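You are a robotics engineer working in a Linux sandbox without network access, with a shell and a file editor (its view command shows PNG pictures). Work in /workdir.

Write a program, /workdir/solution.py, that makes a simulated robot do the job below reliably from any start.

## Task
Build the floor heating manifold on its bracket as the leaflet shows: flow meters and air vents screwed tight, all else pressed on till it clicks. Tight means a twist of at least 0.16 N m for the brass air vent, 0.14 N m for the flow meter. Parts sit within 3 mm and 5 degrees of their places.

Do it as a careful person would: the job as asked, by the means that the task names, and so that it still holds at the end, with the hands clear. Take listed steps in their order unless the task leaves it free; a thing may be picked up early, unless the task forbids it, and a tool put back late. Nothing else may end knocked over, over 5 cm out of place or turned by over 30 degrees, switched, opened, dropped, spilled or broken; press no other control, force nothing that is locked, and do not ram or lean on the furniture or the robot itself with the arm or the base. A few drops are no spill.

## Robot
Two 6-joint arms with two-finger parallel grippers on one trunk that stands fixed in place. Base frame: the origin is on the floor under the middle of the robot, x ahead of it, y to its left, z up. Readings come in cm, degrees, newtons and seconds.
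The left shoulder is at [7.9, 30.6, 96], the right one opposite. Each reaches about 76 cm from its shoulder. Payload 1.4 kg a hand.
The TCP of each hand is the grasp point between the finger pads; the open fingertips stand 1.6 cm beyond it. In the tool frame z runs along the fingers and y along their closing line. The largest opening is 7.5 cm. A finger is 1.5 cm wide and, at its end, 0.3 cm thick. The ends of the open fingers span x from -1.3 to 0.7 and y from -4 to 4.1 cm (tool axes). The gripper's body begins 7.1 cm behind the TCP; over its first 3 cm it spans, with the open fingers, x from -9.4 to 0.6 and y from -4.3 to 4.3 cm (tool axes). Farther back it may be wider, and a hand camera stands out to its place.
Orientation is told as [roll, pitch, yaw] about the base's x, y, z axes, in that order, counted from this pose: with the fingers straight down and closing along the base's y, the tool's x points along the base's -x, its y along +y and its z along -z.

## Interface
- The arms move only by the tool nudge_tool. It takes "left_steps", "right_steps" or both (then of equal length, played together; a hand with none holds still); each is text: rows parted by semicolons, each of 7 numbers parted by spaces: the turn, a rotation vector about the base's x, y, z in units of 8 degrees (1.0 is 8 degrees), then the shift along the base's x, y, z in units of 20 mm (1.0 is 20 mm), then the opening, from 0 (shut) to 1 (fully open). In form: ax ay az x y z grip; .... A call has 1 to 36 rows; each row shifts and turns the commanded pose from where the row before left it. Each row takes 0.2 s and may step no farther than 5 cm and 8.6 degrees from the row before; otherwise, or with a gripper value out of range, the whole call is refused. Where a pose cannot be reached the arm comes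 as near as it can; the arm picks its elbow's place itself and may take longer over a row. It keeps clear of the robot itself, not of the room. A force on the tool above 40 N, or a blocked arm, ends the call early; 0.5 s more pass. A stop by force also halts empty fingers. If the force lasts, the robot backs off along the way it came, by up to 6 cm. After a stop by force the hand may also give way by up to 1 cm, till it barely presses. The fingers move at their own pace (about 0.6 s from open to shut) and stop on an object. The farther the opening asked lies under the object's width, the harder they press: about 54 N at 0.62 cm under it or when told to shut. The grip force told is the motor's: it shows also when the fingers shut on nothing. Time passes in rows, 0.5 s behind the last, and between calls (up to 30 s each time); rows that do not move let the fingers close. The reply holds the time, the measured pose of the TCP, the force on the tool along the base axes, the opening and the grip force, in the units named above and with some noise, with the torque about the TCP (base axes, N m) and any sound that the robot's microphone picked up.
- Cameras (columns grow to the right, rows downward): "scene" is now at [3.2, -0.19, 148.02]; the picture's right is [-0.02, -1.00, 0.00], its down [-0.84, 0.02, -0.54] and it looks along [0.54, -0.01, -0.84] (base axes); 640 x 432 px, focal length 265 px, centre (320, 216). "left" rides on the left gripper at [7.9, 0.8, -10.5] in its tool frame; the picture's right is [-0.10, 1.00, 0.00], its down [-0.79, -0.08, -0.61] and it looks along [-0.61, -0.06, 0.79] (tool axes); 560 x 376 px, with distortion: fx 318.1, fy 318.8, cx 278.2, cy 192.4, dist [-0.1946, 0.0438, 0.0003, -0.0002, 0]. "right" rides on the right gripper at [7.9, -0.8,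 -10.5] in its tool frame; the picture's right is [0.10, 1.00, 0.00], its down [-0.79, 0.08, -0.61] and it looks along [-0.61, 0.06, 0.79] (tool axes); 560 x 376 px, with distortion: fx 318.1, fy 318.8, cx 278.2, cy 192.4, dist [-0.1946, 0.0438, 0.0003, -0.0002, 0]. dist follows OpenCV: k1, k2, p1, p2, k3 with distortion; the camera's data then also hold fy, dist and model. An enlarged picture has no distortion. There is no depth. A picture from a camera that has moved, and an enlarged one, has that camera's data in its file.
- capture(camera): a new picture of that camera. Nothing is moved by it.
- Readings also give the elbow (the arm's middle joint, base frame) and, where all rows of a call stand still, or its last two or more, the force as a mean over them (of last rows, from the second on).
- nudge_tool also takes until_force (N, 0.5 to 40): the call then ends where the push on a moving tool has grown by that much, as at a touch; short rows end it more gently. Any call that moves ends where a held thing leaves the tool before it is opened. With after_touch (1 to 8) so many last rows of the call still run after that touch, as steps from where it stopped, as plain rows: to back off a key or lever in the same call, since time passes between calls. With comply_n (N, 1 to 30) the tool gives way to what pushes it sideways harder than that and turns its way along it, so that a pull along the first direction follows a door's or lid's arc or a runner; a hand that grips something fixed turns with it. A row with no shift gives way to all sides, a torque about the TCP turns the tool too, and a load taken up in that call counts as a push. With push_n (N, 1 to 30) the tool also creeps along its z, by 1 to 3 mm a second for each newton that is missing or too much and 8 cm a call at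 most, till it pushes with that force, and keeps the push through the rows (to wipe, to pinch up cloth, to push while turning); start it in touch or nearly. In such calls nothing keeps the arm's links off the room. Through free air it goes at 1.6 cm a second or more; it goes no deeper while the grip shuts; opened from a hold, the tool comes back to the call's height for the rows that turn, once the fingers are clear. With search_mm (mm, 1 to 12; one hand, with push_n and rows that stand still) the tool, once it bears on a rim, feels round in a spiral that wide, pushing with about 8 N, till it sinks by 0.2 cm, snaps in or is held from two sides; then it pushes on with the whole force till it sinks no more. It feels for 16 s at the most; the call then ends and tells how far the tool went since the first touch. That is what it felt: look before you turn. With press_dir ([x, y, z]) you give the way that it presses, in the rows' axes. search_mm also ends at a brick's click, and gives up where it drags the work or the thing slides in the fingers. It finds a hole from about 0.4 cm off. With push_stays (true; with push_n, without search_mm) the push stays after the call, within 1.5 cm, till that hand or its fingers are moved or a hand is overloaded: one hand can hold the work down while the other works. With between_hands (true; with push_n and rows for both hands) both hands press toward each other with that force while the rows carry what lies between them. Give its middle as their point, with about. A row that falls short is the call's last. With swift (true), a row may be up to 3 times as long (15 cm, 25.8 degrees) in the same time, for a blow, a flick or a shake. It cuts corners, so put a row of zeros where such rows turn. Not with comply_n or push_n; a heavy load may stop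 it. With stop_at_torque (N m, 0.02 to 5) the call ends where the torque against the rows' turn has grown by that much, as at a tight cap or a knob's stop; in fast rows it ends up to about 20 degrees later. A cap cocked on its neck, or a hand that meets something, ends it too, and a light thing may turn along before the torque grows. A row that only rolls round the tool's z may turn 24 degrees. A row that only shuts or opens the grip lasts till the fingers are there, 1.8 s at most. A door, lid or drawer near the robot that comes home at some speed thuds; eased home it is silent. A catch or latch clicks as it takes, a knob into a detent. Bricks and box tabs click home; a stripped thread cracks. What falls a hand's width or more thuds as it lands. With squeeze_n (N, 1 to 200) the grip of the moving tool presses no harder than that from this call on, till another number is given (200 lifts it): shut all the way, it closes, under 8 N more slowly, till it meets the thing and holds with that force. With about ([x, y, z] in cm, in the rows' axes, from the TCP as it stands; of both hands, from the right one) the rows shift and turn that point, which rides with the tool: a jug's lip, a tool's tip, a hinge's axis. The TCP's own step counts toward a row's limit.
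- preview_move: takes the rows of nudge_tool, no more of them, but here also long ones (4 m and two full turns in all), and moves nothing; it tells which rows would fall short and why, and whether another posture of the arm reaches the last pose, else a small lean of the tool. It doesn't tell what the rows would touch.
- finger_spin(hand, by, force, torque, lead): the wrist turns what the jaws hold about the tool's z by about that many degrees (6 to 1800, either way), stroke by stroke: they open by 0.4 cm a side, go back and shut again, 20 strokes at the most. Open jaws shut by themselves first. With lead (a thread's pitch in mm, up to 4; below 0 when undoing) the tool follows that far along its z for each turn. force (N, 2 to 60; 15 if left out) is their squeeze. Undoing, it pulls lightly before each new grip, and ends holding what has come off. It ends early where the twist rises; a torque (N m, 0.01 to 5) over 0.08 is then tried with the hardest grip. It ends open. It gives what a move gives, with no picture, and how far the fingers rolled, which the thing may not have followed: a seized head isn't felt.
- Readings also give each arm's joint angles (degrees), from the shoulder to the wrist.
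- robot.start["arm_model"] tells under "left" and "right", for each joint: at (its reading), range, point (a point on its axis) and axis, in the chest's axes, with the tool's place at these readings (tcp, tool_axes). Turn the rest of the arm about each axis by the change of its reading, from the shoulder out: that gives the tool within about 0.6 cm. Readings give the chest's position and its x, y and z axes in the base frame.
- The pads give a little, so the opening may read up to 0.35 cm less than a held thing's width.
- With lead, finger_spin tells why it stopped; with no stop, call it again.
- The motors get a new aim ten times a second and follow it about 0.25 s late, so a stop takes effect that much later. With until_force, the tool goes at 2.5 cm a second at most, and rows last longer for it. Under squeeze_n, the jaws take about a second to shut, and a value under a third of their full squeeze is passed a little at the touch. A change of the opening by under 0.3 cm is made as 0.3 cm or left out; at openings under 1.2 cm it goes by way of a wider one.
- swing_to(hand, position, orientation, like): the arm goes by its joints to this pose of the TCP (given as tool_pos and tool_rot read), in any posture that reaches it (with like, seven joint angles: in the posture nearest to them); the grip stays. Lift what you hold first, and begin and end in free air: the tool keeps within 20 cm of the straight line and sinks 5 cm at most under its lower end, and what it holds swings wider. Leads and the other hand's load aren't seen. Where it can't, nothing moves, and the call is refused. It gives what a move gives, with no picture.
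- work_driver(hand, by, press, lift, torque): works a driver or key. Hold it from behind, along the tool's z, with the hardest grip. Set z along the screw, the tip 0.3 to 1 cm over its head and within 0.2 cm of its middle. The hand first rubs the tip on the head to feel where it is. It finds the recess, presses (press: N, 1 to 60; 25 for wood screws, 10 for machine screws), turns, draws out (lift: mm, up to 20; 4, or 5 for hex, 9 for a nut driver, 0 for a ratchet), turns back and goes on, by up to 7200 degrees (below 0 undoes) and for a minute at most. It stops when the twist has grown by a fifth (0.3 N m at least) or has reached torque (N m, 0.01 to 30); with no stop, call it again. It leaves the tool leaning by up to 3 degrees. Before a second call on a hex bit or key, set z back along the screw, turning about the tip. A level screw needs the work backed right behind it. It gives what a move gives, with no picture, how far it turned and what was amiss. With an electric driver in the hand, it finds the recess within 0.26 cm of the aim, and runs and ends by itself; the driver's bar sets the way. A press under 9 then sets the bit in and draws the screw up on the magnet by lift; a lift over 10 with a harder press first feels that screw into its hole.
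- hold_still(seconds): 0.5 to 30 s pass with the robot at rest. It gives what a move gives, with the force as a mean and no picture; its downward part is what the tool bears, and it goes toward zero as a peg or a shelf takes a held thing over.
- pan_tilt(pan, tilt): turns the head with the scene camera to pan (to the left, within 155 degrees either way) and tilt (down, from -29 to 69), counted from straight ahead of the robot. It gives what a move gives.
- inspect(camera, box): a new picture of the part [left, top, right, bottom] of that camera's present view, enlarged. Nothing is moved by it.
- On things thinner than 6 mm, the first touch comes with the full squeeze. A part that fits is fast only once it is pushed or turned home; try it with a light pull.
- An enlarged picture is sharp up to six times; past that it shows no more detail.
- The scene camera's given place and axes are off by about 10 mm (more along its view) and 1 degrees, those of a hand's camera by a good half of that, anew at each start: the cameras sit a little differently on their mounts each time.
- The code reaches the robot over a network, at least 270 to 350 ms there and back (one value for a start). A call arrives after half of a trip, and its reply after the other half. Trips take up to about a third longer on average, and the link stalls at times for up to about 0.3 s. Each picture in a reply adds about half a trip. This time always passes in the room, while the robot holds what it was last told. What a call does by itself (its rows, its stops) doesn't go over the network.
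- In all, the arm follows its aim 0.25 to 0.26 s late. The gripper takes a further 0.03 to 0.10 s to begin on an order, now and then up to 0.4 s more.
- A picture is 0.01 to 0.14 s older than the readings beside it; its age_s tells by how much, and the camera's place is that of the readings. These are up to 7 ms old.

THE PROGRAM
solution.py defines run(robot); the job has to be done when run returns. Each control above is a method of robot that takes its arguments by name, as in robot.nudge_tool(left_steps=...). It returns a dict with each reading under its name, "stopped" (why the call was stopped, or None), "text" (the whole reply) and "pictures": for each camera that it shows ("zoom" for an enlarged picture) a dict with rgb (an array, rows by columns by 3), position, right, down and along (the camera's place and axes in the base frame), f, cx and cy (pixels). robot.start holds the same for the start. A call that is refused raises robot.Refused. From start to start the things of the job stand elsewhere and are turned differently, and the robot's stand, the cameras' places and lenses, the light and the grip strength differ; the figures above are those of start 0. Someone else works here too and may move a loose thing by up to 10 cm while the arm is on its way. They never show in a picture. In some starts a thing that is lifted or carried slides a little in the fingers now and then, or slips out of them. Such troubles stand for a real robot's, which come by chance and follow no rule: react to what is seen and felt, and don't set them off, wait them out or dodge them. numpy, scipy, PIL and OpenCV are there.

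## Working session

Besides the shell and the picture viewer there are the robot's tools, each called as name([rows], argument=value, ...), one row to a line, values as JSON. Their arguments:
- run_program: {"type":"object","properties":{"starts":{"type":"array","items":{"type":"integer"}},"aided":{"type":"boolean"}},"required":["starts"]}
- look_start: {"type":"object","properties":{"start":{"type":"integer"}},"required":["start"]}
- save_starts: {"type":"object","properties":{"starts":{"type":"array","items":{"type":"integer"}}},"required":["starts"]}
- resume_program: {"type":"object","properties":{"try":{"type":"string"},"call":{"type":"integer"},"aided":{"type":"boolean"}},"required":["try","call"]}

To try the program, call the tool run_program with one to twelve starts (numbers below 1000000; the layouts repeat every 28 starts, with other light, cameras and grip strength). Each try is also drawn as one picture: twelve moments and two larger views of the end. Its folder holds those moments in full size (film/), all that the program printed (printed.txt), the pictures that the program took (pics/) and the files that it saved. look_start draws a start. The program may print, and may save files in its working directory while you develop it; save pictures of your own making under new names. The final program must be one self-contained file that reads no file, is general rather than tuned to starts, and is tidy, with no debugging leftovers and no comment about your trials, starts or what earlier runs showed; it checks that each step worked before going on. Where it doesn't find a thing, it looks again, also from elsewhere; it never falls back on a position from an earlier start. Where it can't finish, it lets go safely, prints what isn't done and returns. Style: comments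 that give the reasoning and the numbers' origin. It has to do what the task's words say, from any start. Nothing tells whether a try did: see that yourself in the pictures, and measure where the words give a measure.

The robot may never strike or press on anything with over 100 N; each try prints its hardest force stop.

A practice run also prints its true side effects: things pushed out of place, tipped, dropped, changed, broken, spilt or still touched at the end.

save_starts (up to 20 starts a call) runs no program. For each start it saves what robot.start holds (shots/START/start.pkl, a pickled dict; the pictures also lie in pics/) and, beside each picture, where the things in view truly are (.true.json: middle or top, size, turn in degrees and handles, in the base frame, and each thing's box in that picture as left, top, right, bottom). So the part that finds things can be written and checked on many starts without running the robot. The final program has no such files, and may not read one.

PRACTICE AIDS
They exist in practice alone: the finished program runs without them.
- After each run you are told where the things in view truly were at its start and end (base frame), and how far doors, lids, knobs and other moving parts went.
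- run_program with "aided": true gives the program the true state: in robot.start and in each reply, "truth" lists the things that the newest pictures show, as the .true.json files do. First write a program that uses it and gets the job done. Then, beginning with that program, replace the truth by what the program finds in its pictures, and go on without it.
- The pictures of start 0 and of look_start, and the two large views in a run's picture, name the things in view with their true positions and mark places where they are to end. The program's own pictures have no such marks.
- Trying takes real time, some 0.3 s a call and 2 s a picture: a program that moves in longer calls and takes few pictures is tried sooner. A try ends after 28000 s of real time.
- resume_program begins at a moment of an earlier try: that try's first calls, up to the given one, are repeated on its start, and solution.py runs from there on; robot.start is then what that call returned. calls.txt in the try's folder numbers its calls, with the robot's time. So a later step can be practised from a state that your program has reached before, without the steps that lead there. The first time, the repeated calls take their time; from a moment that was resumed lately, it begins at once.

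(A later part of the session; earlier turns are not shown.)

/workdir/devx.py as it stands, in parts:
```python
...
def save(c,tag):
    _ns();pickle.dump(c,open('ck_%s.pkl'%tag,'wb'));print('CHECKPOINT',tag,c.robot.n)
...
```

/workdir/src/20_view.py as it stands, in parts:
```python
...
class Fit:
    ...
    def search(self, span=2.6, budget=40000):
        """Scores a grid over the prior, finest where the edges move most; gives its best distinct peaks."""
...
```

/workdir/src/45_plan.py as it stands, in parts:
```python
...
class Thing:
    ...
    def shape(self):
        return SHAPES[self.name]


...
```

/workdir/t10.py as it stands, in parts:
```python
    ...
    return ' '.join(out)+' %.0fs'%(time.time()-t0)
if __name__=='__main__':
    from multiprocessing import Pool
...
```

run_program(starts=[0,2,3], aided=true)

```text
start 0: the program ran to its end; ended at 268 s after 153 calls; force stops 0; side effects: none; picture: runs/024_start0/film.png
truly, at the start (base frame, cm): red flow bar middle [49.3, 28.2, 78.3], turned 23.0 degrees; blue return bar middle [52.4, 20.8, 78.3], turned 23.0 degrees; flow meter middle [68.7, -28.8, 78.6], turned -97.0 degrees; flow meter middle [68.0, -34.7, 78.6], turned -97.0 degrees; flow meter middle [67.2, -40.7, 78.6], turned -97.0 degrees; red locking collar middle [45.2, 4.8, 74.9], turned -81.0 degrees; red locking collar middle [41.5, -7.4, 74.9], turned -108.0 degrees; red locking collar middle [44.7, -14.5, 74.9], turned -66.0 degrees; brass air vent middle [62.7, -28.1, 78.3], turned -97.0 degrees; brass air vent middle [61.3, -40.0, 78.3], turned -97.0 degrees; white valve head middle [44.8, -20.9, 76.7], turned -63.0 degrees; white valve head middle [46.9, -34.9, 76.7], turned -100.0 degrees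; white valve head middle [43.7, -44.6, 76.7], turned -88.0 degrees; red thermometer middle [56.2, -27.3, 75.8], turned -97.0 degrees; blue thermometer middle [54.8, -39.2, 75.8], turned -97.0 degrees; bar rest middle [51.5, 24.8, 75.3], turned -67.0 degrees
truly, at the end (base frame, cm): red flow bar middle [62.6, -5.8, 85.2], turned -90.0 degrees; blue return bar middle [52.5, -5.7, 80.3], turned -90.0 degrees; flow meter middle [68.7, -28.8, 78.6], turned -97.0 degrees; flow meter middle [68.0, -34.7, 78.6], turned -97.0 degrees; flow meter middle [67.2, -40.7, 78.6], turned -97.0 degrees; red locking collar middle [45.2, 4.8, 74.9], turned -81.0 degrees; red locking collar middle [41.5, -7.4, 74.9], turned -108.0 degrees; red locking collar middle [44.7, -14.5, 74.9], turned -66.0 degrees; brass air vent middle [62.7, -28.1, 78.3], turned -97.0 degrees; brass air vent middle [61.3, -40.0, 78.3], turned -97.0 degrees; white valve head middle [44.8, -20.9, 76.7], turned -63.0 degrees; white valve head middle [46.9, -34.9, 76.7], turned -100.0 degrees; white valve head middle [43.7, -44.6, 76.7], turned -88.0 degrees; red thermometer middle [56.2, -27.3, 75.8], turned -97.0 degrees; blue thermometer middle [54.8, -39.2, 75.8], turned -97.0 degrees; bar rest middle [51.5, 24.8, 75.3], turned -67.0 degrees
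.6  -34.48] 0.01
[144 240] found valve head 0.63 [ 45.47 -20.47] 0.0
[144 240] found valve head 0.62 [ 44.32 -44.17] 0.0
[144 240] found blue thermometer 0.72 [ 55.57 -38.83] 0.0
[144 240] found red thermometer 0.68 [ 56.97 -26.89] -0.0
red bar, rear rail: no red bar is in sight
[147 240] found flow meter 0.78 [ 68.63 -34.32] -0.0
[147 240] found flow meter 0.74 [ 69.32 -28.36] -0.0
[147 240] found flow meter 0.63 [ 67.9  -40.27] -0.01
[147 240] found air vent 0.64 [ 61.92 -39.55] -0.0
[147 240] found air vent 0.59 [ 63.34 -27.64] -0.0
[147 240] found collar 0.81 [42.15 -6.98] -0.0
[147 240] found collar 0.78 [45.86  5.16] 0.0
[147 240] found collar 0.64 [ 45.34 -14.03] 0.0
[147 240] found valve head 0.68 [ 47.6  -34.48] 0.01
[147 240] found valve head 0.64 [ 45.47 -20.47] -0.0
[147 240] found valve head 0.62 [ 44.33 -44.17] 0.0
[147 240] found blue thermometer 0.73 [ 55.57 -38.83] 0.0
[147 240] found red thermometer 0.68 [ 56.99 -26.9 ] -0.0
red bar, rear rail: no red bar is in sight
[150 240] found flow meter 0.78 [ 68.63 -34.32] -0.0
[150 240] found flow meter 0.73 [ 69.32 -28.36] 0.0
[150 240] found flow meter 0.63 [ 67.9  -40.27] -0.01
[150 240] found air vent 0.63 [ 61.92 -39.55] -0.0
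[150 240] found air vent 0.59 [ 63.32 -27.62] 0.0
[150 240] found collar 0.82 [42.15 -6.98] -0.0
[150 240] found collar 0.78 [45.86  5.16] 0.0
[150 240] found collar 0.63 [ 45.33 -14.03] 0.0
[150 240] found valve head 0.68 [ 47.6  -34.48] 0.01
[150 240] found valve head 0.64 [ 45.47 -20.47] 0.01
[150 240] found valve head 0.62 [ 44.33 -44.18] 0.01
[150 240] found blue thermometer 0.72 [ 55.57 -38.83] 0.0
[150 240] found red thermometer 0.68 [ 56.99 -26.9 ] -0.0
red bar, rear rail: no red bar is in sight
[153 240] found flow meter 0.77 [ 68.63 -34.32] -0.0
[153 240] found flow meter 0.72 [ 69.35 -28.39] -0.0
[153 240] found flow meter 0.63 [ 67.9  -40.27] -0.01
[153 240] found air vent 0.64 [ 61.92 -39.55] -0.0
[153 240] found air vent 0.6 [ 63.33 -27.62] -0.0
[153 240] found collar 0.82 [42.15 -6.98] -0.0
[153 240] found collar 0.78 [45.86  5.16] 0.0
[153 240] found collar 0.64 [ 45.34 -14.02] -0.0
[153 240] found valve head 0.68 [ 47.61 -34.48] 0.01
[153 240] found valve head 0.64 [ 45.47 -20.47] 0.0
[153 240] found valve head 0.61 [ 44.32 -44.17] 0.0
[153 240] found blue thermometer 0.73 [ 55.57 -38.83] 0.0
[153 240] found red thermometer 0.67 [ 56.86 -26.85] 0.0
   TRUTH red bar [62.6, -5.8, 85.2] yaw -90.0 tilt 53 z [81.6, 88.7];
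=== FAILED 1 t 240
CHECKPOINT 1 153

start 2: the program ran to its end; ended at 1952 s after 858 calls; force stops 0; side effects: none; picture: runs/024_start2/film.png
truly, at the start (base frame, cm): red flow bar middle [48.6, 31.2, 78.3], turned -3.0 degrees; blue return bar middle [48.2, 23.2, 78.3], turned -3.0 degrees; flow meter middle [67.2, -21.6, 78.6], turned -91.0 degrees; flow meter middle [67.1, -27.6, 78.6], turned -91.0 degrees; flow meter middle [67.0, -33.6, 78.6], turned -91.0 degrees; red locking collar middle [42.3, 12.3, 74.9], turned -120.0 degrees; red locking collar middle [43.1, 4.8, 74.9], turned -106.0 degrees; red locking collar middle [42.4, -11.0, 74.9], turned -99.0 degrees; brass air vent middle [61.2, -21.5, 78.3], turned -91.0 degrees; brass air vent middle [61.0, -33.5, 78.3], turned -91.0 degrees; white valve head middle [45.7, -22.6, 76.7], turned -112.0 degrees; white valve head middle [45.4, -29.5, 76.7], turned -112.0 degrees; white valve head middle [42.9, -38.0, 76.7], turned -79.0 degrees; red thermometer middle [54.7, -21.4, 75.8], turned -91.0 degrees; blue thermometer middle [54.5, -33.4, 75.8], turned -91.0 degrees; bar rest middle [49.1, 27.2, 75.3], turned -93.0 degrees
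truly, at the end (base frame, cm): red flow bar middle [62.5, -0.8, 84.3], turned -90.0 degrees; blue return bar middle [52.5, -0.7, 80.3], turned -90.0 degrees; flow meter middle [72.2, -0.5, 75.2], turned 16.0 degrees; flow meter middle [62.5, -1.5, 89.5], turned -20.0 degrees; red locking collar middle [62.5, 4.0, 87.9], turned -141.0 degrees; red locking collar middle [62.5, 3.9, 89.7], turned -108.0 degrees; red locking collar middle [62.7, 3.6, 91.6], turned -83.0 degrees; brass air vent middle [62.6, -13.3, 88.7], turned -92.0 degrees; brass air vent middle [57.5, -10.5, 76.8], turned -96.0 degrees; white valve head middle [52.6, 4.1, 85.1], turned -85.0 degrees; white valve head middle [56.8, -1.9, 77.9], turned 40.0 degrees; red thermometer middle [62.4, 10.3, 87.5], turned -96.0 degrees; blue thermometer middle [52.5, 10.3, 83.8], turned -79.0 degrees; bar rest middle [49.1, 27.2, 75.3], turned -93.0 degrees
0 [-0.21 -0.44 -0.74] [-1.15  0.77 22.81] 
[827 1882]   push 25 [-0.38 -0.63 -1.36] [ 0.98  2.4  23.42] 
[828 1883]   push 30 [-0.4  -0.64 -1.58] [-0.87  0.15 27.39] 
[829 1884]   push 35 [-0.37 -0.66 -1.71] [-2.39  0.95 31.67] 
[830 1886]   push 40 [-0.37 -0.67 -1.79] [-3.71 -0.7  34.68] 
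blue thermometer, blue bar: the blue thermometer does not click
[838 1898] found flow meter 0.43 [70.69 -1.23] 0.0
[838 1898] found air vent 0.39 [ 70.71 -15.13] 0.0
[838 1898] found valve head 0.37 [57.79  5.55] -0.0
[838 1898] found blue thermometer 0.52 [57.4  11.93] -0.0
[838 1898] plan 0.17 left blue thermometer [57.4  11.93] Grip(toe=2.25, past=0.15, width=4.0, squeeze=200) 35 0.0 0.0 -97.5
[840 1910]   thing blue thermometer 0.52 20 [-0.03  0.03 -0.01  0.02  0.02  0.01  0.47 -0.72 -0.  ]
[842 1912]   thing blue thermometer 0.43 37 [ 0.05  0.09  0.05  0.04 -0.02  0.01 -0.19 -0.39 -0.  ]
blue thermometer, blue bar: the blue thermometer is not where it was
[846 1918] found flow meter 0.41 [71.17 -1.51] -0.0
[846 1918] found air vent 0.39 [ 70.71 -15.14] -0.0
[846 1918] found valve head 0.43 [58.03  5.47] -0.0
[846 1918] found blue thermometer 0.53 [57.33 12.3 ] 0.0
[846 1918] plan 0.17 left blue thermometer [57.33 12.3 ] Grip(toe=2.25, past=0.15, width=4.0, squeeze=200) 35 0.0 0.0 -97.5
[848 1929]   thing blue thermometer 0.44 15 [ 0.02  0.03  0.02  0.01 -0.03  0.01 -0.38 -0.74  0.  ]
[848 1929]   thing blue thermometer 0.46 18 [ 0.    0.    0.    0.   -0.01  0.   -0.55 -0.94  0.  ]
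blue thermometer, blue bar: the blue thermometer is not where it was
[852 1934] found flow meter 0.41 [71.17 -1.52] -0.0
[852 1934] found air vent 0.37 [ 70.72 -15.14] -0.0
[852 1934] found valve head 0.43 [58.03  5.46] -0.0
[852 1934] found blue thermometer 0.54 [57.38 12.13] 0.0
[852 1934] plan 0.22 left blue thermometer [57.38 12.13] Grip(toe=2.25, past=0.15, width=4.0, squeeze=200) 35 0.0 0.0 -97.5
[854 1945]   thing blue thermometer 0.44 12 [-0.02  0.02 -0.01  0.01  0.    0.01  0.32 -0.5  -0.  ]
[854 1945]   thing blue thermometer 0.3 27 [ 0.    0.01  0.    0.   -0.01  0.   -0.38 -1.22 -0.  ]
blue thermometer, blue bar: the blue thermometer is not where it was
[858 1951] found flow meter 0.43 [70.65 -1.24] 0.0
[858 1951] found air vent 0.38 [ 70.72 -15.13] -0.0
[858 1951] found valve head 0.39 [58.11  5.38] 0.01
[858 1951] found blue thermometer 0.54 [57.27 12.25] 0.0
   TRUTH blue thermometer [52.5, 10.3, 83.8] yaw -79.0 tilt 1 z [82.2, 85.5];
=== FAILED 14 t 1951
CHECKPOINT 14 858

start 3: the program ran to its end; ended at 1655 s after 756 calls; force stops 0; side effects: none; picture: runs/024_start3/film.png
truly, at the start (base frame, cm): red flow bar middle [51.9, 24.3, 78.3], turned 2.0 degrees; blue return bar middle [52.2, 16.3, 78.3], turned 2.0 degrees; flow meter middle [59.1, -31.5, 78.6], turned -75.0 degrees; flow meter middle [60.7, -37.3, 78.6], turned -75.0 degrees; flow meter middle [62.2, -43.0, 78.6], turned -75.0 degrees; red locking collar middle [40.1, 1.6, 74.9], turned -99.0 degrees; red locking collar middle [40.2, -7.5, 74.9], turned -72.0 degrees; red locking collar middle [39.7, -15.8, 74.9], turned -67.0 degrees; brass air vent middle [53.3, -33.0, 78.3], turned -75.0 degrees; brass air vent middle [56.4, -44.6, 78.3], turned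 -75.0 degrees; white valve head middle [35.7, -22.1, 76.7], turned -92.0 degrees; white valve head middle [38.9, -29.1, 76.7], turned -70.0 degrees; white valve head middle [36.6, -39.1, 76.7], turned -72.0 degrees; red thermometer middle [47.0, -34.7, 75.8], turned -75.0 degrees; blue thermometer middle [50.2, -46.3, 75.8], turned -75.0 degrees; bar rest middle [52.8, 20.4, 75.3], turned -88.0 degrees
truly, at the end (base frame, cm): red flow bar middle [57.5, -5.8, 84.3], turned -90.0 degrees; blue return bar middle [47.5, -5.7, 80.3], turned -90.0 degrees; flow meter middle [57.5, -6.5, 89.0], turned -23.0 degrees; flow meter middle [57.5, -1.0, 89.0], turned 18.0 degrees; flow meter middle [57.5, -12.0, 89.5], turned -112.0 degrees; red locking collar middle [57.5, -6.5, 87.9], turned -69.0 degrees; red locking collar middle [57.6, -12.0, 88.4], turned -73.0 degrees; red locking collar middle [57.5, -1.0, 87.9], turned -7.0 degrees; brass air vent middle [34.1, -18.5, 75.6], turned 118.0 degrees; brass air vent middle [57.5, -18.3, 88.7], turned -95.0 degrees; white valve head middle [52.2, -11.4, 77.2], turned -17.0 degrees; white valve head middle [54.9, -0.8, 78.0], turned -108.0 degrees; white valve head middle [47.8, -1.1, 85.1], turned -78.0 degrees; red thermometer middle [57.5, 5.3, 87.5], turned -53.0 degrees; blue thermometer middle [47.4, 5.3, 83.5], turned -94.0 degrees; drilled parts block middle [54.7, -38.9, 75.1], turned -75.0 degrees
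2  0.03 -0.2  -0.39 -2.32  0.44]
[726 1605]   held 0.63 209 [-0.11 -0.02  0.2   0.8   1.41 -0.8 ]
[726 1605]   hand 0.48 1066 [ 0.07 -0.01  0.13  0.2   0.12 -0.01]
[726 1605]   off [ 0.1   0.01  0.02 -0.63  1.76 -0.13]
[728 1608]   held 0.64 205 [-0.04  0.    0.06  0.07 -0.06 -0.06]
[728 1608]   hand 0.49 1059 [ 0.03 -0.1  -0.09 -0.13  0.24  0.  ]
[728 1608]   off [-0.04 -0.06 -0.11  0.01  0.18 -0.02]
[730 1611]   held 0.63 194 [-0.01 -0.03  0.   -0.1  -0.18  0.09]
[730 1611]   hand 0.49 961 [0.01 0.04 0.13 0.02 0.04 0.04]
[730 1611]   gauge [ 0.18  0.05  1.74  0.37 -0.77 -0.07] by joints [ 0.2  -0.01  1.54] [-1.21 -1.39  1.44]
[734 1616]   held 0.62 205 [ 0.01  0.01 -0.01  0.07  0.26 -0.07]
[734 1616]   hand 0.5 1042 [ 0.01  0.03  0.   -0.08  0.02  0.06]
[734 1616]   off [-0.08  0.02 -0.01 -0.1   0.36  0.1 ]
[736 1620]   held 0.62 195 [-0.    0.   -0.01 -0.14 -0.28  0.14]
[736 1620]   hand 0.5 971 [ 0.01  0.09  0.12 -0.07  0.11  0.05]
[736 1620]   gauge [ 0.18  0.06  1.72  0.16 -0.55 -0.19] by joints [0.21 0.   1.56] [0.05 0.12 1.32]
[738 1622]   held 0.62 208 [ 0.02  0.01 -0.01  0.13  0.29 -0.12]
[738 1622]   hand 0.5 1067 [-0.05  0.06 -0.05 -0.08  0.03  0.12]
[738 1622]   off [ 0.07 -0.05  0.04 -0.03  0.01 -0.16]
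[740 1625]   held 0.62 196 [-0.01 -0.02 -0.01 -0.11 -0.3   0.1 ]
[740 1625]   hand 0.51 967 [ 0.06 -0.03  0.15 -0.03  0.02 -0.11]
[740 1625]   gauge [ 0.17  0.07  1.74  0.04 -0.48 -0.05] by joints [0.13 0.08 1.53] [-0.15 -1.13  2.51]
[742 1628]   held 0.62 208 [ 0.02 -0.   -0.01  0.33  0.28 -0.31]
[742 1628]   hand 0.51 1055 [-0.01 -0.01 -0.02 -0.05 -0.03  0.04]
[742 1628]   off [ 0.06  0.09  0.09 -0.37  0.07  0.18]
[744 1631]   held 0.65 194 [-0.03  0.01  0.04 -0.38  0.14  0.38]
[744 1631]   hand 0.5 979 [-0.01  0.09  0.13 -0.11 -0.11  0.04]
[744 1631]   gauge [ 0.19  0.09  1.54  0.52 -0.31 -0.18] by joints [0.22 0.02 1.34] [0.03 0.49 2.26]
[746 1636]   push 0 [ 0.32 -0.17  0.54] [-3.78 -1.68  7.65] 
[747 1638]   push 5 [ 0.17 -0.1   0.17] [-3.01 -1.3  11.21] 
[748 1639]   push 10 [ 0.15 -0.24 -0.02] [-2.84 -1.22 16.38] 
[749 1640]   push 15 [-0.   -0.37 -0.4 ] [-3.07 -1.08 20.04] 
   [750] SAID ['heard: snap']
[750 1642]   push 20 [-0.25 -0.52 -0.91] [-1.14 -0.15 20.97] heard: snap
[755 1648]   hand 0.51 1095 [ 0.06 -0.06 -0.04 -0.06 -0.01 -0.05]
[755 1648]   inspect blue thermometer 0.66 154 [ 0.02 -0.01  0.08 -0.42 -0.3   0.  ]
   TRUTH blue thermometer [47.4, 5.3, 83.5] yaw -94.0 tilt 1 z [81.8, 85.2];
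=== DONE 14 t 1648
CHECKPOINT 14 755
```

```bash
cd /workdir; cat tmp/t10.out | cut -c1-260; for s in 0 2 3; do echo "#### $s"; grep -E "^(===|[a-z].*: )|TRUTH" runs/024_start$s/printed.txt | grep -v "STEP" | cut -c1-170 | uniq | head -70; done
```

```text
0 br 0.88 [53. -6.] -0: bbL49/45 rbL19/50 fmR60/55(67|R75/60) fmR65/55(82|R90/55) fmR67/40(60|R105/60) avR109/45(75|R97/60) avR107/45(90|R120/45) ccL52/50 ccR92/45 ccR95/45 vhR70/50 vhR70/50 vhR69/50 rtR57/55 btR86/40 74s
6 br 0.86 [53. -0.] -0: bbL50/45 rbL24/45 fmR52/60(60|L97/60) fmR60/55(67|R75/60) fmR65/55(82|R105/60) avR108/45(75|R105/60) avR109/45(82|R120/45) ccL92/45 ccL52/50 ccR91/45 vhR70/50 vhR70/50 vhR69/50 rt--- btR77/50 76s
7 br 0.86 [54. -5.] 1: bbL50/45 rbL21/50 fmR56/60(67|R75/60) fmR64/55(75|R90/55) fmR67/55(75|R97/55) avR108/45(75|R97/50) avR111/45(90|R120/45) ccL52/50 ccR72/45 ccR93/45 vhR70/50 vhR70/50 vhR69/50 rtR45/55 btR80/50 63s
8 br 0.29 [50. -1.] 0: bbL50/45 rbL27/40 fmR62/55(75|L112/60) fmR66/55(82|R90/55) fmR72/40(75|R112/60) avR111/45(75|R112/60) avR107/45(90|R120/45) ccL100/40 ccL102/45 ccR100/40 vhR70/50 vhR70/50 vhR69/50 rtR45/55 btR79/50 77s
9 br 0.80 [52. -3.] -1: bbL50/45 rbL23/45 fmR58/55(60|L97/60) fmR65/55(75|R82/60) fmR67/40(67|R105/55) avR110/45(75|R105/50) avR107/45(90|R120/45) ccL91/45 ccR88/45 ccR69/45 vhR70/50 vhR70/50 vhR69/50 rtR44/55 btR79/50 66s
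10 br 0.33 [54. -1.] -1: bbL50/45 rbL23/45 fmR52/60(60|L82/55) fmR60/55(67|R90/65) fmR65/55(82|R105/60) avR108/45(75|R105/60) avR107/45(82|R120/45) ccL69/45 ccL52/50 ccR91/45 vhR70/50 vhR70/50 vhR69/50 rt--- btR77/50 57s
11 br 0.88 [46. -6.] 0: bbL49/45 rbL27/40 fmR79/35(45|R105/50) fmR98/35(75|R120/50) fmR99/35(75|R120/55) avR110/45(90|R120/45) avR108/45(97|R120/45) ccL103/40 ccR51/50 ccR9/50 vhR70/50 vhR70/50 vhR69/50 rtR70/50 btR90/40 92s
12 br 0.88 [54. -1.] -1: bbL50/45 rbL21/50 fmR51/65(75|L90/55) fmR60/55(67|R75/60) fmR65/55(67|R90/55) avR105/50(75|R97/60) avR108/45(82|R120/45) ccL56/50 ccR52/50 ccR81/45 vhR70/50 vhR70/50 vhR69/50 rt--- btR76/50 62s
13 br 0.88 [54. -5.] -0: bbL49/45 rbL19/50 fmR60/55(67|R75/60) fmR65/55(67|R90/55) fmR67/55(75|R105/60) avR108/45(75|R97/50) avR108/45(90|R120/45) ccL52/50 ccR86/45 ccR94/45 vhR70/50 vhR70/50 vhR69/50 rtR45/55 btR80/50 70s
14 br 0.20 [54. -1.] -0: bbL50/45 rbL23/45 fmR51/60(60|L97/60) fmR60/55(67|R90/65) fmR65/55(82|R105/60) avR106/50(75|R105/60) avR110/45(82|R120/45) ccL82/45 ccL52/50 ccR91/45 vhR70/50 vhR70/50 vhR69/50 rt--- btR77/50 80s
15 br 0.78 [55. -0.] -1: bbL50/45 rbL21/50 fmR47/65(52|L90/60) fmR55/60(67|R82/65) fmR63/55(75|R90/60) avR105/50(75|R97/60) avR108/45(75|R120/45) ccL52/50 ccR41/50 ccR56/50 vhR70/50 vhR70/50 vhR69/50 rt--- btR75/55 50s
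16 br 0.82 [52. -0.] -1: bbL50/45 rbL24/45 fmR56/55(60|L105/60) fmR62/55(75|R90/65) fmR66/55(82|R105/60) avR109/45(75|R97/50) avR109/45(82|R120/45) ccL93/45 ccR56/50 ccR92/45 vhR70/50 vhR70/50 vhR69/50 rtL4/60 btR77/50 59s
17 br 0.31 [50. -3.] -1: bbL49/45 rbL24/45 fmR63/55(75|L97/55) fmR66/55(82|R97/50) fmR80/35(45|R112/60) avR110/45(75|R120/50) avR108/45(90|R120/45) ccL94/45 ccR94/45 ccR52/50 vhR70/50 vhR70/50 vhR69/50 rtR58/55 btR85/40 65s
#### 0
   TRUTH blue bar [52.5, -5.7, 80.3] yaw -90.0 tilt 0 z [76.7, 83.8];
=== DONE 0 t 117
red bar, rear rail: the red bar does not go in
red bar, rear rail: no red bar is in sight
   TRUTH red bar [62.6, -5.8, 85.2] yaw -90.0 tilt 53 z [81.6, 88.7];
=== FAILED 1 t 240
#### 2
   TRUTH blue bar [52.5, -0.7, 80.3] yaw -90.0 tilt 0 z [76.7, 83.8];
=== DONE 0 t 95
   TRUTH red bar [62.5, -0.7, 84.3] yaw -90.0 tilt 0 z [80.7, 87.8];
=== DONE 1 t 172
   TRUTH flow meter [62.5, 4.0, 89.0] yaw -94.0 tilt 0 z [85.8, 92.2];
=== DONE 2 t 438
flow meter, middle socket: the flow meter does not go in
flow meter, middle socket: right arm stopped in row 4 (right hand): the arm was blocked; the commanded pose is now the measured one
flow meter, middle socket: no hand can bring the flow meter to its place
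   TRUTH flow meter [62.5, -1.5, 89.5] yaw -20.0 tilt 0 z [86.3, 92.7];
=== FAILED 3 t 604
flow meter, right socket: no hand can bring the flow meter to its place
   TRUTH flow meter [62.5, -1.5, 89.5] yaw -20.0 tilt 0 z [86.3, 92.7];
=== FAILED 4 t 604
air vent, red bar: the air vent is not in its place
   TRUTH air vent [62.6, -13.3, 88.7] yaw -92.0 tilt 0 z [85.8, 91.6];
=== DONE 5 t 999
air vent, blue bar: no air vent is in sight
air vent, blue bar: the air vent is not where it was
   TRUTH air vent [57.5, -10.5, 76.8] yaw -96.0 tilt 90 z [74.9, 78.8];
=== FAILED 6 t 1091
collar, left meter: the collar sits 0.3 cm off its place
collar, left meter: the collar does not click
collar, left meter: the collar does not go in
collar, left meter: no collar is in sight
   TRUTH collar [62.5, 4.0, 87.9] yaw -141.0 tilt 0 z [87.0, 88.8];
=== FAILED 7 t 1310
collar, middle meter: no collar is in sight
   TRUTH collar [62.5, 4.0, 87.9] yaw -141.0 tilt 0 z [87.0, 88.8];
=== FAILED 8 t 1310
collar, right meter: no collar is in sight
   TRUTH collar [62.5, 4.0, 87.9] yaw -141.0 tilt 0 z [87.0, 88.8];
=== FAILED 9 t 1310
valve head, left boss: the valve head sits 0.4 cm off its place
valve head, left boss: right arm stopped in row 7 (right hand): the arm was blocked (hand on something outside); the commanded pose is now the measured one
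valve head, left boss: right arm stopped in row 6 (right hand): the arm was blocked (hand on something outside); the commanded pose is now the measured one
valve head, left boss: no hand can bring the valve head to its place
   TRUTH valve head [52.4, 4.4, 85.1] yaw -85.0 tilt 10 z [82.0, 88.1];
=== FAILED 10 t 1545
valve head, middle boss: no hand can bring the valve head to its place
   TRUTH valve head [52.4, 4.4, 85.1] yaw -85.0 tilt 10 z [82.0, 88.1];
=== FAILED 11 t 1545
valve head, right boss: no hand can bring the valve head to its place
   TRUTH valve head [56.8, -1.9, 77.9] yaw 40.0 tilt 0 z [75.2, 80.6];
=== FAILED 12 t 1545
   TRUTH red thermometer [62.4, 10.3, 87.5] yaw -62.0 tilt 1 z [85.8, 89.2];
=== DONE 13 t 1828
blue thermometer, blue bar: the blue thermometer does not click
blue thermometer, blue bar: the blue thermometer is not where it was
   TRUTH blue thermometer [52.5, 10.3, 83.8] yaw -79.0 tilt 1 z [82.2, 85.5];
=== FAILED 14 t 1951
#### 3
   TRUTH blue bar [47.5, -5.7, 80.3] yaw -90.0 tilt 0 z [76.7, 83.8];
=== DONE 0 t 113
   TRUTH red bar [57.5, -5.7, 84.3] yaw -90.0 tilt 0 z [80.7, 87.8];
=== DONE 1 t 181
   TRUTH flow meter [57.5, -1.0, 89.0] yaw 18.0 tilt 0 z [85.8, 92.2];
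=== DONE 2 t 412
   TRUTH flow meter [57.5, -6.5, 89.0] yaw -23.0 tilt 0 z [85.8, 92.2];
=== DONE 3 t 626
flow meter, right socket: right arm cannot reach [ 55.9 -11.   96.2]
flow meter, right socket: no hand can bring the flow meter to its place
   TRUTH flow meter [57.5, -12.0, 89.5] yaw -111.0 tilt 0 z [86.3, 92.7];
=== FAILED 4 t 672
   TRUTH air vent [57.5, -18.3, 88.7] yaw -95.0 tilt 0 z [85.8, 91.6];
=== DONE 5 t 946
air vent, blue bar: right arm cannot reach [ 48.1 -16.7  88.4]
air vent, blue bar: no air vent is in sight
   TRUTH air vent [47.6, -18.3, 85.2] yaw 175.0 tilt 0 z [82.3, 88.1];
=== FAILED 6 t 998
   TRUTH collar [57.5, -1.0, 87.9] yaw -7.0 tilt 0 z [87.0, 88.8];
=== DONE 7 t 1078
   TRUTH collar [57.5, -6.5, 87.9] yaw -69.0 tilt 0 z [87.0, 88.8];
=== DONE 8 t 1127
collar, right meter: the collar does not click
collar, right meter: no collar is in sight
   TRUTH collar [57.6, -12.0, 88.4] yaw -73.0 tilt 0 z [87.5, 89.3];
=== FAILED 9 t 1214
valve head, left boss: the valve head sits 0.4 cm off its place
valve head, left boss: right arm stopped in row 7 (right hand): the arm was blocked; the commanded pose is now the measured one
valve head, left boss: right arm stopped in row 8 (right hand): the arm was blocked; the commanded pose is now the measured one
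valve head, left boss: no valve head is in sight
   TRUTH valve head [47.8, -0.7, 85.1] yaw -76.0 tilt 10 z [81.9, 88.2];
=== FAILED 10 t 1427
valve head, middle boss: no valve head is in sight
   TRUTH valve head [47.8, -0.7, 85.1] yaw -76.0 tilt 10 z [81.9, 88.2];
=== FAILED 11 t 1427
valve head, right boss: no valve head is in sight
   TRUTH valve head [47.8, -0.7, 85.1] yaw -76.0 tilt 10 z [81.9, 88.2];
=== FAILED 12 t 1427
red thermometer, red bar: the red thermometer is not in its place
red thermometer, red bar: no hand can bring the red thermometer to its place
   TRUTH red thermometer [57.5, 5.3, 87.5] yaw -53.0 tilt 0 z [85.8, 89.2];
=== FAILED 13 t 1536
   TRUTH blue thermometer [47.4, 5.3, 83.5] yaw -94.0 tilt 1 z [81.8, 85.2];
=== DONE 14 t 1648
```

```bash
cd /workdir && cat > sec.sh <<'E'
#!/bin/bash
# sec.sh run_folder step [n]  -> printed lines of one step
awk -v k="$2" '/^=== STEP/{p=($3==k)} p' /workdir/runs/$1/printed.txt | grep -v " found " | sed -E 's/Grip\(toe=([0-9.]+).*squeeze=[0-9]+\)/G\1/; s/  +/ /g; s/\[ /[/g' | cut -c1-${4:-140} | head -${3:-80}
E
chmod +x sec.sh; ./sec.sh 024_start0 0 40; ./sec.sh 024_start0 1 50
```

```text
=== STEP 0 blue bar front rail [53.26 -6.1 78.4 ]
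[22 51] plan 0.49 left blue bar [53.8 21.48] G3.75 45 -52.5 -52.5 -90.0
[24 57] thing blue bar 0.77 364 [-0.01 -0.08 0.04 -0.46 -0.15 -0.02 0.04 0.42 0.07]
[26 60] thing blue bar 0.74 389 [0.01 0.04 0.07 -0.38 -0.25 -0.02 -0. -0.05 0.05]
[28 64] width 2.61
[29 64] held 0.7 357 [0.19 -0.01 -0.13 0.43 -0.19 0.34]
[37 83] held 0.72 385 [0.28 0.01 0.31 -2.25 -4.63 -2.21]
[37 83] hand 0.76 635 [0.15 0.05 -0.04 0.32 -0.04 0.02]
[37 83] off [0.58 -0.2 -0.45 -3.64 -3.3 3.27]
[42 91] held 0.72 385 [0.02 -0. -0.02 0.03 0.19 -0.34]
[42 91] hand 0.77 610 [0. 0. -0.03 0.03 0.18 0.04]
[42 91] off [-0.13 0.17 -0.13 0.35 0.53 0.05]
[45 94] held 0.72 384 [0.01 -0. -0.02 0. 0.1 -0.15]
[45 94] hand 0.76 614 [-0.01 0.03 -0.14 0.15 0.19 0.06]
[45 94] off [-0.11 0.17 -0.18 0.28 0.53 0.19]
[47 96] held 0.71 383 [-0.01 -0. 0.01 -0.07 -0.17 0.23]
[47 96] hand 0.76 607 [0.1 0.13 -0.07 0.12 0.08 0.21]
[47 96] off [0.03 -0. -0.09 -0.09 -0.29 -0. ]
[49 98] held 0.71 383 [0.01 -0. -0.02 -0.03 0.1 -0.13]
[49 98] hand 0.76 607 [0.09 0.05 0.12 0. -0.21 0.04]
[49 98] off [0.01 -0.05 0.16 -0.09 -0.06 0.1 ]
[51 101] held 0.73 359 [0. 0. -0.02 -0.06 -0.07 -0. ]
[51 101] hand 0.74 658 [-0. -0.07 0.15 0.04 0.05 0.05]
[51 101] gauge [-0.03 -0.04 1.45 -0.2 -0.14 0.13] by joints [-0.04 0.04 1.28] [0.07 0.49 -4.82]
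[53 105] push 0 [0.09 0. -0.01] [-0.6 0.57 4.36] 
[54 106] push 5 [-0. 0.04 -0.18] [-2.83 2.12 7.46] 
[55 108] push 10 [-0.08 0.15 -0.35] [-1.91 1.44 13.1 ] 
[56 109] push 15 [-0.25 0.36 -0.58] [-2.06 2.21 17.7 ] 
 [57] SAID ['heard: snap']
[57 111] push 20 [-0.58 0.52 -0.98] [-0.56 0.98 22.01] heard: snap
[62 117] hand 0.74 759 [-0.16 -0.12 -0.01 0. -0.01 -0.1 ]
[62 117] inspect blue bar 0.71 300 [0.07 0.09 0.09 0.19 -0.39 -0. ]
 TRUTH blue bar [52.5, -5.7, 80.3] yaw -90.0 tilt 0 z [76.7, 83.8];
=== DONE 0 t 117
CHECKPOINT 0 62
=== STEP 1 red bar rear rail [63.26 -6.12 82.4 ]
[62 117] plan 0.17 left red bar [50.76 28.88] G3.3000000000000003 55 -45.0 -45.0 -45.0
[64 126] thing red bar 0.67 471 [0.02 -0.06 -0.13 -0.39 0.09 -0.04 -0.07 0.33 0.28]
[66 129] thing red bar 0.59 543 [0.02 0.05 -0.01 -0.01 -0.07 -0.23 -0.01 -0.07 0.93]
[69 134] width 2.55
[70 134] held 0.66 595 [0.23 -0.08 -0.31 -0.41 0.11 0.28]
[76 150] held 0.63 667 [0.05 -0.02 -0.08 -0.36 0.09 -0.23]
[76 150] hand 0.72 579 [0.04 -0.06 0.02 -0.07 -0.25 -0.13]
[76 150] off [-0.01 0.11 -0.07 0.14 0.02 0.46]
[78 152] held 0.64 664 [0. 0. 0. -0.01 0.05 -0.04]
[78 152] hand 0.73 593 [-0.04 -0.03 0. -0.1 -0.12 0.15]
[78 152] off [0.06 0.03 0.06 0.08 -0.15 0.17]
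[80 155] held 0.67 545 [0.05 0. 0.03 0.3 3.37 0.58]
[80 155] hand 0.73 608 [-0.04 -0.04 0.12 -0.18 -0.2 0.01]
[80 155] gauge [0.17 -0.31 2.04 1.6 0.47 -1.37] by joints [0.21 -0.24 1.85] [-2.2 1.71 -0.59]
[83 159] held 0.67 564 [-0.03 -0.01 0.05 0.12 -0.02 0.76]
[83 159] hand 0.72 593 [-0.19 -0.12 -0.17 -0.15 0.01 -0.24]
[83 159] off [-0.08 -0.16 -0.02 0.08 -0.75 -0.9 ]
[85 162] held 0.68 568 [0.01 -0. -0.01 -0.14 -0.18 0.13]
[85 162] hand 0.71 558 [0.05 -0.05 0.09 -0.1 -0.15 -0.01]
[85 162] off [0.07 -0.08 0.06 -0.38 -0.26 0.14]
[87 164] held 0.63 384 [-0.01 -0. -0.04 -0.02 2.2 -0.14]
[87 164] hand 0.72 584 [0.02 -0.06 0.2 -0.18 -0.21 0.05]
[87 164] gauge [0.11 -0.16 2.17 1.03 0.52 0.06] by joints [0.07 -0.04 1.92] [-2.42 1.19 -0.71]
[89 167] held 0.65 330 [-0.08 0.02 0.09 0.72 2.38 0.24]
[89 167] hand 0.74 615 [-0.02 -0.04 -0.14 0.07 0.01 -0.03]
[89 167] off [-0.07 -0.1 -0.02 1.58 1.77 -0.93]
[93 172] held 0.65 333 [-0.04 0. 0.06 0.08 0.11 0.44]
[93 172] hand 0.74 590 [-0.03 -0.08 0.06 -0.12 -0.01 0.16]
[93 172] off [0.11 -0.03 0.08 0.4 -0.21 -0.28]
[95 175] held 0.67 321 [0.02 0.01 -0. 0.27 2.21 0.04]
[95 175] hand 0.72 564 [0.01 -0.07 0.2 -0.03 -0.29 0. ]
[95 175] gauge [0.31 -0.18 2.23 0.9 -0.03 -0.5 ] by joints [0.26 -0.09 1.98] [-1.61 0.51 -1.41]
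[98 178] held 0.66 324 [0.01 0.02 0.03 0.51 1.76 -0.02]
[98 178] hand 0.73 562 [0.08 0.07 0.01 0.05 -0.04 0.18]
[98 178] off [0.04 -0.03 -0.06 0.97 1.24 -0.58]
[100 181] held 0.69 319 [-0.1 0.02 0.07 0.5 1.31 -0.48]
[100 181] hand 0.77 569 [0.02 0.15 -0.16 0.07 0.06 0.06]
[100 181] off [-0.08 0.15 -0.15 0.74 1.87 -0.06]
[102 183] held 0.67 317 [0.03 -0. -0.01 -0.24 -0.44 0.46]
[102 183] hand 0.78 574 [0.04 0.11 -0.07 -0.06 0.09 0.07]
[102 183] off [0.07 0.19 -0.19 0.39 -0.75 0.21]
[107 189] held 0.66 317 [0.08 0. -0.03 0.1 0.5 -0.87]
[107 189] hand 0.72 569 [0. -0.04 0.13 -0.11 -0.04 0.02]
[107 189] off [-0.04 0.06 -0. -0.32 0.94 0.38]
[109 192] held 0.69 246 [-0.05 0. 0.01 0.01 2.27 0.14]
[109 192] hand 0.77 586 [0.01 0.02 0.19 -0.14 -0.11 0.04]
[109 192] gauge [-0.1 0.11 1.74 1.45 1.42 0.19] by joints [-0.15 0.14 1.47] [-1.76 0.37 -3.02]
[111 195] held 0.67 303 [0.08 -0.02 -0.06 -0.37 0.08 -0.06]
[111 195] hand 0.79 610 [-0.08 -0.05 -0.08 0.01 0.01 -0.14]
```

```bash
cd /workdir && cat util.py; sed -n '/def overlay/,$p' cal.py; sed -n '66,82p' runs/024_start0/calls.txt | cut -c1-110; ls runs/024_start0/pics/*.png | sed 's/.*\///' | tr '\n' ' ' | cut -c1-900
```

```text
import json,cv2,numpy as np,glob,pickle
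from PIL import Image
def load(path):
    c=json.load(open(path.replace('.png','.json')))
    for k in ('position','right','down','along'): c[k]=np.array(c[k],float)
    c['rgb']=np.array(Image.open(path).convert('RGB'))
    return c
def pic(run,n):
    return load(glob.glob(f'/workdir/runs/{run:03d}_*/pics/{n:03d}_*.png')[0])
def ray(c,u,v):
    if 'dist' in c:
        x,y=cv2.undistortPoints(np.array([[[u,v]]],float),np.array([[c['f'],0,c['cx']],[0,c['fy'],c['cy']],[0,0,1]]),np.array(c['dist'],float))[0,0]
    else: x,y=(u-c['cx'])/c['f'],(v-c['cy'])/c['f']
    return c['along']+x*c['right']+y*c['down']
def onz(c,u,v,z):
    d=ray(c,u,v);return c['position']+d*(z-c['position'][2])/d[2]
def overlay(view,items,scale=2,name=None,flip=False):
    im=cv2.resize(np.clip(view.rgb*1.3,0,255).astype(np.uint8),None,fx=scale,fy=scale,interpolation=cv2.INTER_CUBIC)
    for px,col in items:
        for p in px:
            u,v=(p+.5)*scale-.5
            cv2.circle(im,(int(round(u*8)),int(round(v*8))),8,col,-1,cv2.LINE_AA,3)
    if flip: im=im[::-1,::-1].copy()
    if name: Image.fromarray(im).save(name)
    return im
def tile(ims,cols,name,scale=1):
    ims=[cv2.resize(i,None,fx=scale,fy=scale,interpolation=cv2.INTER_AREA) for i in ims]
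    h=max(i.shape[0] for i in ims);w=max(i.shape[1] for i in ims)
    M=np.zeros((h*((len(ims)+cols-1)//cols),w*cols,3),np.uint8)
    for k,i in enumerate(ims): M[k//cols*h:k//cols*h+i.shape[0],k%cols*w:k%cols*w+i.shape[1]]=i
    Image.fromarray(M).save(name)
def pnp(view,P,px):
    r=view.rays(px)[:,:2]
    T0=None
    ok,rv_,t=cv2.solvePnP(np.array(P,float),r.astype(float),np.eye(3),None,flags=cv2.SOLVEPNP_SQPNP)
    return pose(t.ravel(),cv2.Rodrigues(rv_)[0])
def bundle(maker,dims,free,groups,reaches=(6,4,3,2,2,1.5),covers=None,verbose=True,prior=.2):
    """groups: list of dict(views=[..], T=shape pose in camera, key=shape index). maker(dims)->list of shapes"""
    dims=dict(dims);d0=dict(dims)
    for reach in reaches:
        shapes=maker(dims)
        alt=[maker({**dims,k:dims[k]+1e-4}) for k in free]
        n=len(free)+6*len(groups);Hs=np.zeros((n,n));g=np.zeros(n);stat=[]
        for gi,G in enumerate(groups):
            sh=shapes[G.get('key',0)];T=G['T'];eye=inv(T)[:3,3];res=[]
            for v in G['views']:
                tr=Trace(v,sh,T,G.get('covers',()))
                if len(tr)<5: continue
                q,nn,w=tr.snap(T,reach);px=tr.pixels(T);r=((q-px)*nn).sum(1)
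                w=w/(1+(r/(reach*.35))**2)**2
                J=np.zeros((len(r),n))
                step=4*norm(eye-np.vstack(sh.corners).mean(0))/v.focal[0]
                P0=sh.edges(eye,step)[0]
                from scipy.spatial import cKDTree
                idx=cKDTree(P0).query(tr.points)[1]
                for k,a in enumerate(alt):
                    P1=a[G.get('key',0)].edges(eye,step)[0]
                    if len(P1)==len(P0): J[:,k]=((v.project(carry(T,P1[idx]))-px)*nn).sum(1)/1e-4
                for k in range(6):
                    d=np.zeros(6);d[k]=1e-4
                    J[:,len(free)+6*gi+k]=((tr.pixels(nudged(T,d))-px)*nn).sum(1)/1e-4
                Hs+=J.T@(J*w[:,None]);g+=J.T@(w*r);res.append((len(r),w.mean().round(2),np.sqrt((w*r*r).sum()/w.sum()).round(2)))
            stat.append(res)
        reg=np.r_[np.full(len(free),1/prior**2),np.tile([1,1,1,.3,.3,.3],len(groups))]
        g[:len(free)]-=np.array([dims[k]-d0[k] for k in free])/prior**2
        for gi,G in enumerate(groups):
            if 'prior' in G:
                sl=slice(len(free)+6*gi,len(free)+6*gi+6);reg[sl]=1/np.array(G['sig'])**2;g[sl]+=gap(G['prior'],G['T'])*reg[sl]
        x=np.linalg.solve(Hs+np.diag(reg),g)
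        for k,f in enumerate(free): dims[f]+=x[k]
        for gi,G in enumerate(groups): G['T']=nudged(G['T'],x[len(free)+6*gi:len(free)+6*gi+6])
    if verbose:
        print({k:round(float(dims[k]),3) for k in free});print([[tuple(map(float,s)) for s in r] for r in stat])
    return dims

def locate(view,shape,T,sig,covers=(),about=None):
    F=Fit([Sight(view,shape,lambda x:nudged(T,x,about),covers)],sig)
    return nudged(T,F.x,about),F.support
66 129.0 s capture
67 130.9 s nudge_tool
68 132.3 s nudge_tool
69 133.5 s nudge_tool
70 133.8 s capture
71 135.8 s nudge_tool
72 144.2 s nudge_tool
73 147.2 s nudge_tool
74 148.8 s nudge_tool
75 150.3 s nudge_tool
76 150.6 s capture
77 152.3 s nudge_tool
78 152.7 s capture
79 155.0 s nudge_tool
80 155.3 s capture
81 157.8 s nudge_tool
82 159.2 s nudge_tool
000_left.png 000_right.png 000_scene.png 005_scene.png 006_zoom.png 007_zoom.png 008_zoom.png 009_zoom.png 010_zoom.png 013_right.png 015_right.png 018_right.png 022_left.png 025_left.png 028_left.png 031_left.png 033_left.png 037_left.png 047_left.png 053_left.png 057_left.png 059_left.png 062_left.png 064_left.png 078_left.png 081_left.png 083_left.png 088_left.png 095_left.png 098_left.png 100_left.png 103_left.png 106_left.png 108_left.png 110_left.png 115_left.png 117_left.png 120_left.png 123_left.png 125_left.png 130_left.png 133_left.png 135_left.png 137_left.png 139_left.png 145_left.png 150_left.png 156_left.png 161_left.png 164_left.png 169_zoom.png 170_zoom.png 172_zoom.png 173_zoom.png 174_zoom.png 175_zoom.png 176_zoom.png 178_zoom.png 179_zoom.png 180_zoom.png 181_zoom.png 182_zoom.png 
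```

```bash
cd /workdir && cat > pk.py <<'E'
"""pk.py run_folder cols scale call... : montage of the pictures taken by these calls (hand pictures turned upright)"""
import sys,glob,re,numpy as np,cv2
from PIL import Image
def picmap(run):
    calls=[int(l.split()[0]) for l in open(f'/workdir/runs/{run}/calls.txt') if re.search(r' (capture|inspect)\b',l)]
    files=[f for f in sorted(glob.glob(f'/workdir/runs/{run}/pics/*.png'),key=lambda f:int(f.split('/')[-1].split('_')[0])) if not f.split('/')[-1].startswith('000')]
    return dict(zip(calls[-len(files):],files))
if __name__=='__main__':
    run,cols,scale=sys.argv[1],int(sys.argv[2]),float(sys.argv[3]);m=picmap(run);ims=[]
    for a in sys.argv[4:]:
        r=run
        if ':' in a: r,a=a.split(':');m=picmap(r)
        f=m[int(a)];im=np.array(Image.open(f).convert('RGB'))
        if 'left' in f or 'right' in f: im=im[::-1,::-1]
        im=cv2.resize(np.clip(im*1.25,0,255).astype(np.uint8),None,fx=scale,fy=scale,interpolation=cv2.INTER_AREA if scale<1 else cv2.INTER_CUBIC)
        cv2.putText(im,a,(4,16),0,.55,(255,255,0),2);ims.append(im)
    h=max(i.shape[0] for i in ims);w=max(i.shape[1] for i in ims)
    M=np.zeros((h*((len(ims)+cols-1)//cols),w*cols,3),np.uint8)
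    for k,i in enumerate(ims): M[k//cols*h:k//cols*h+i.shape[0],k%cols*w:k%cols*w+i.shape[1]]=i
    Image.fromarray(M).save('/workdir/tmp/m.png')
E
python pk.py 024_start0 2 1.3 70 78 80 87
```

```text
(no output)
```

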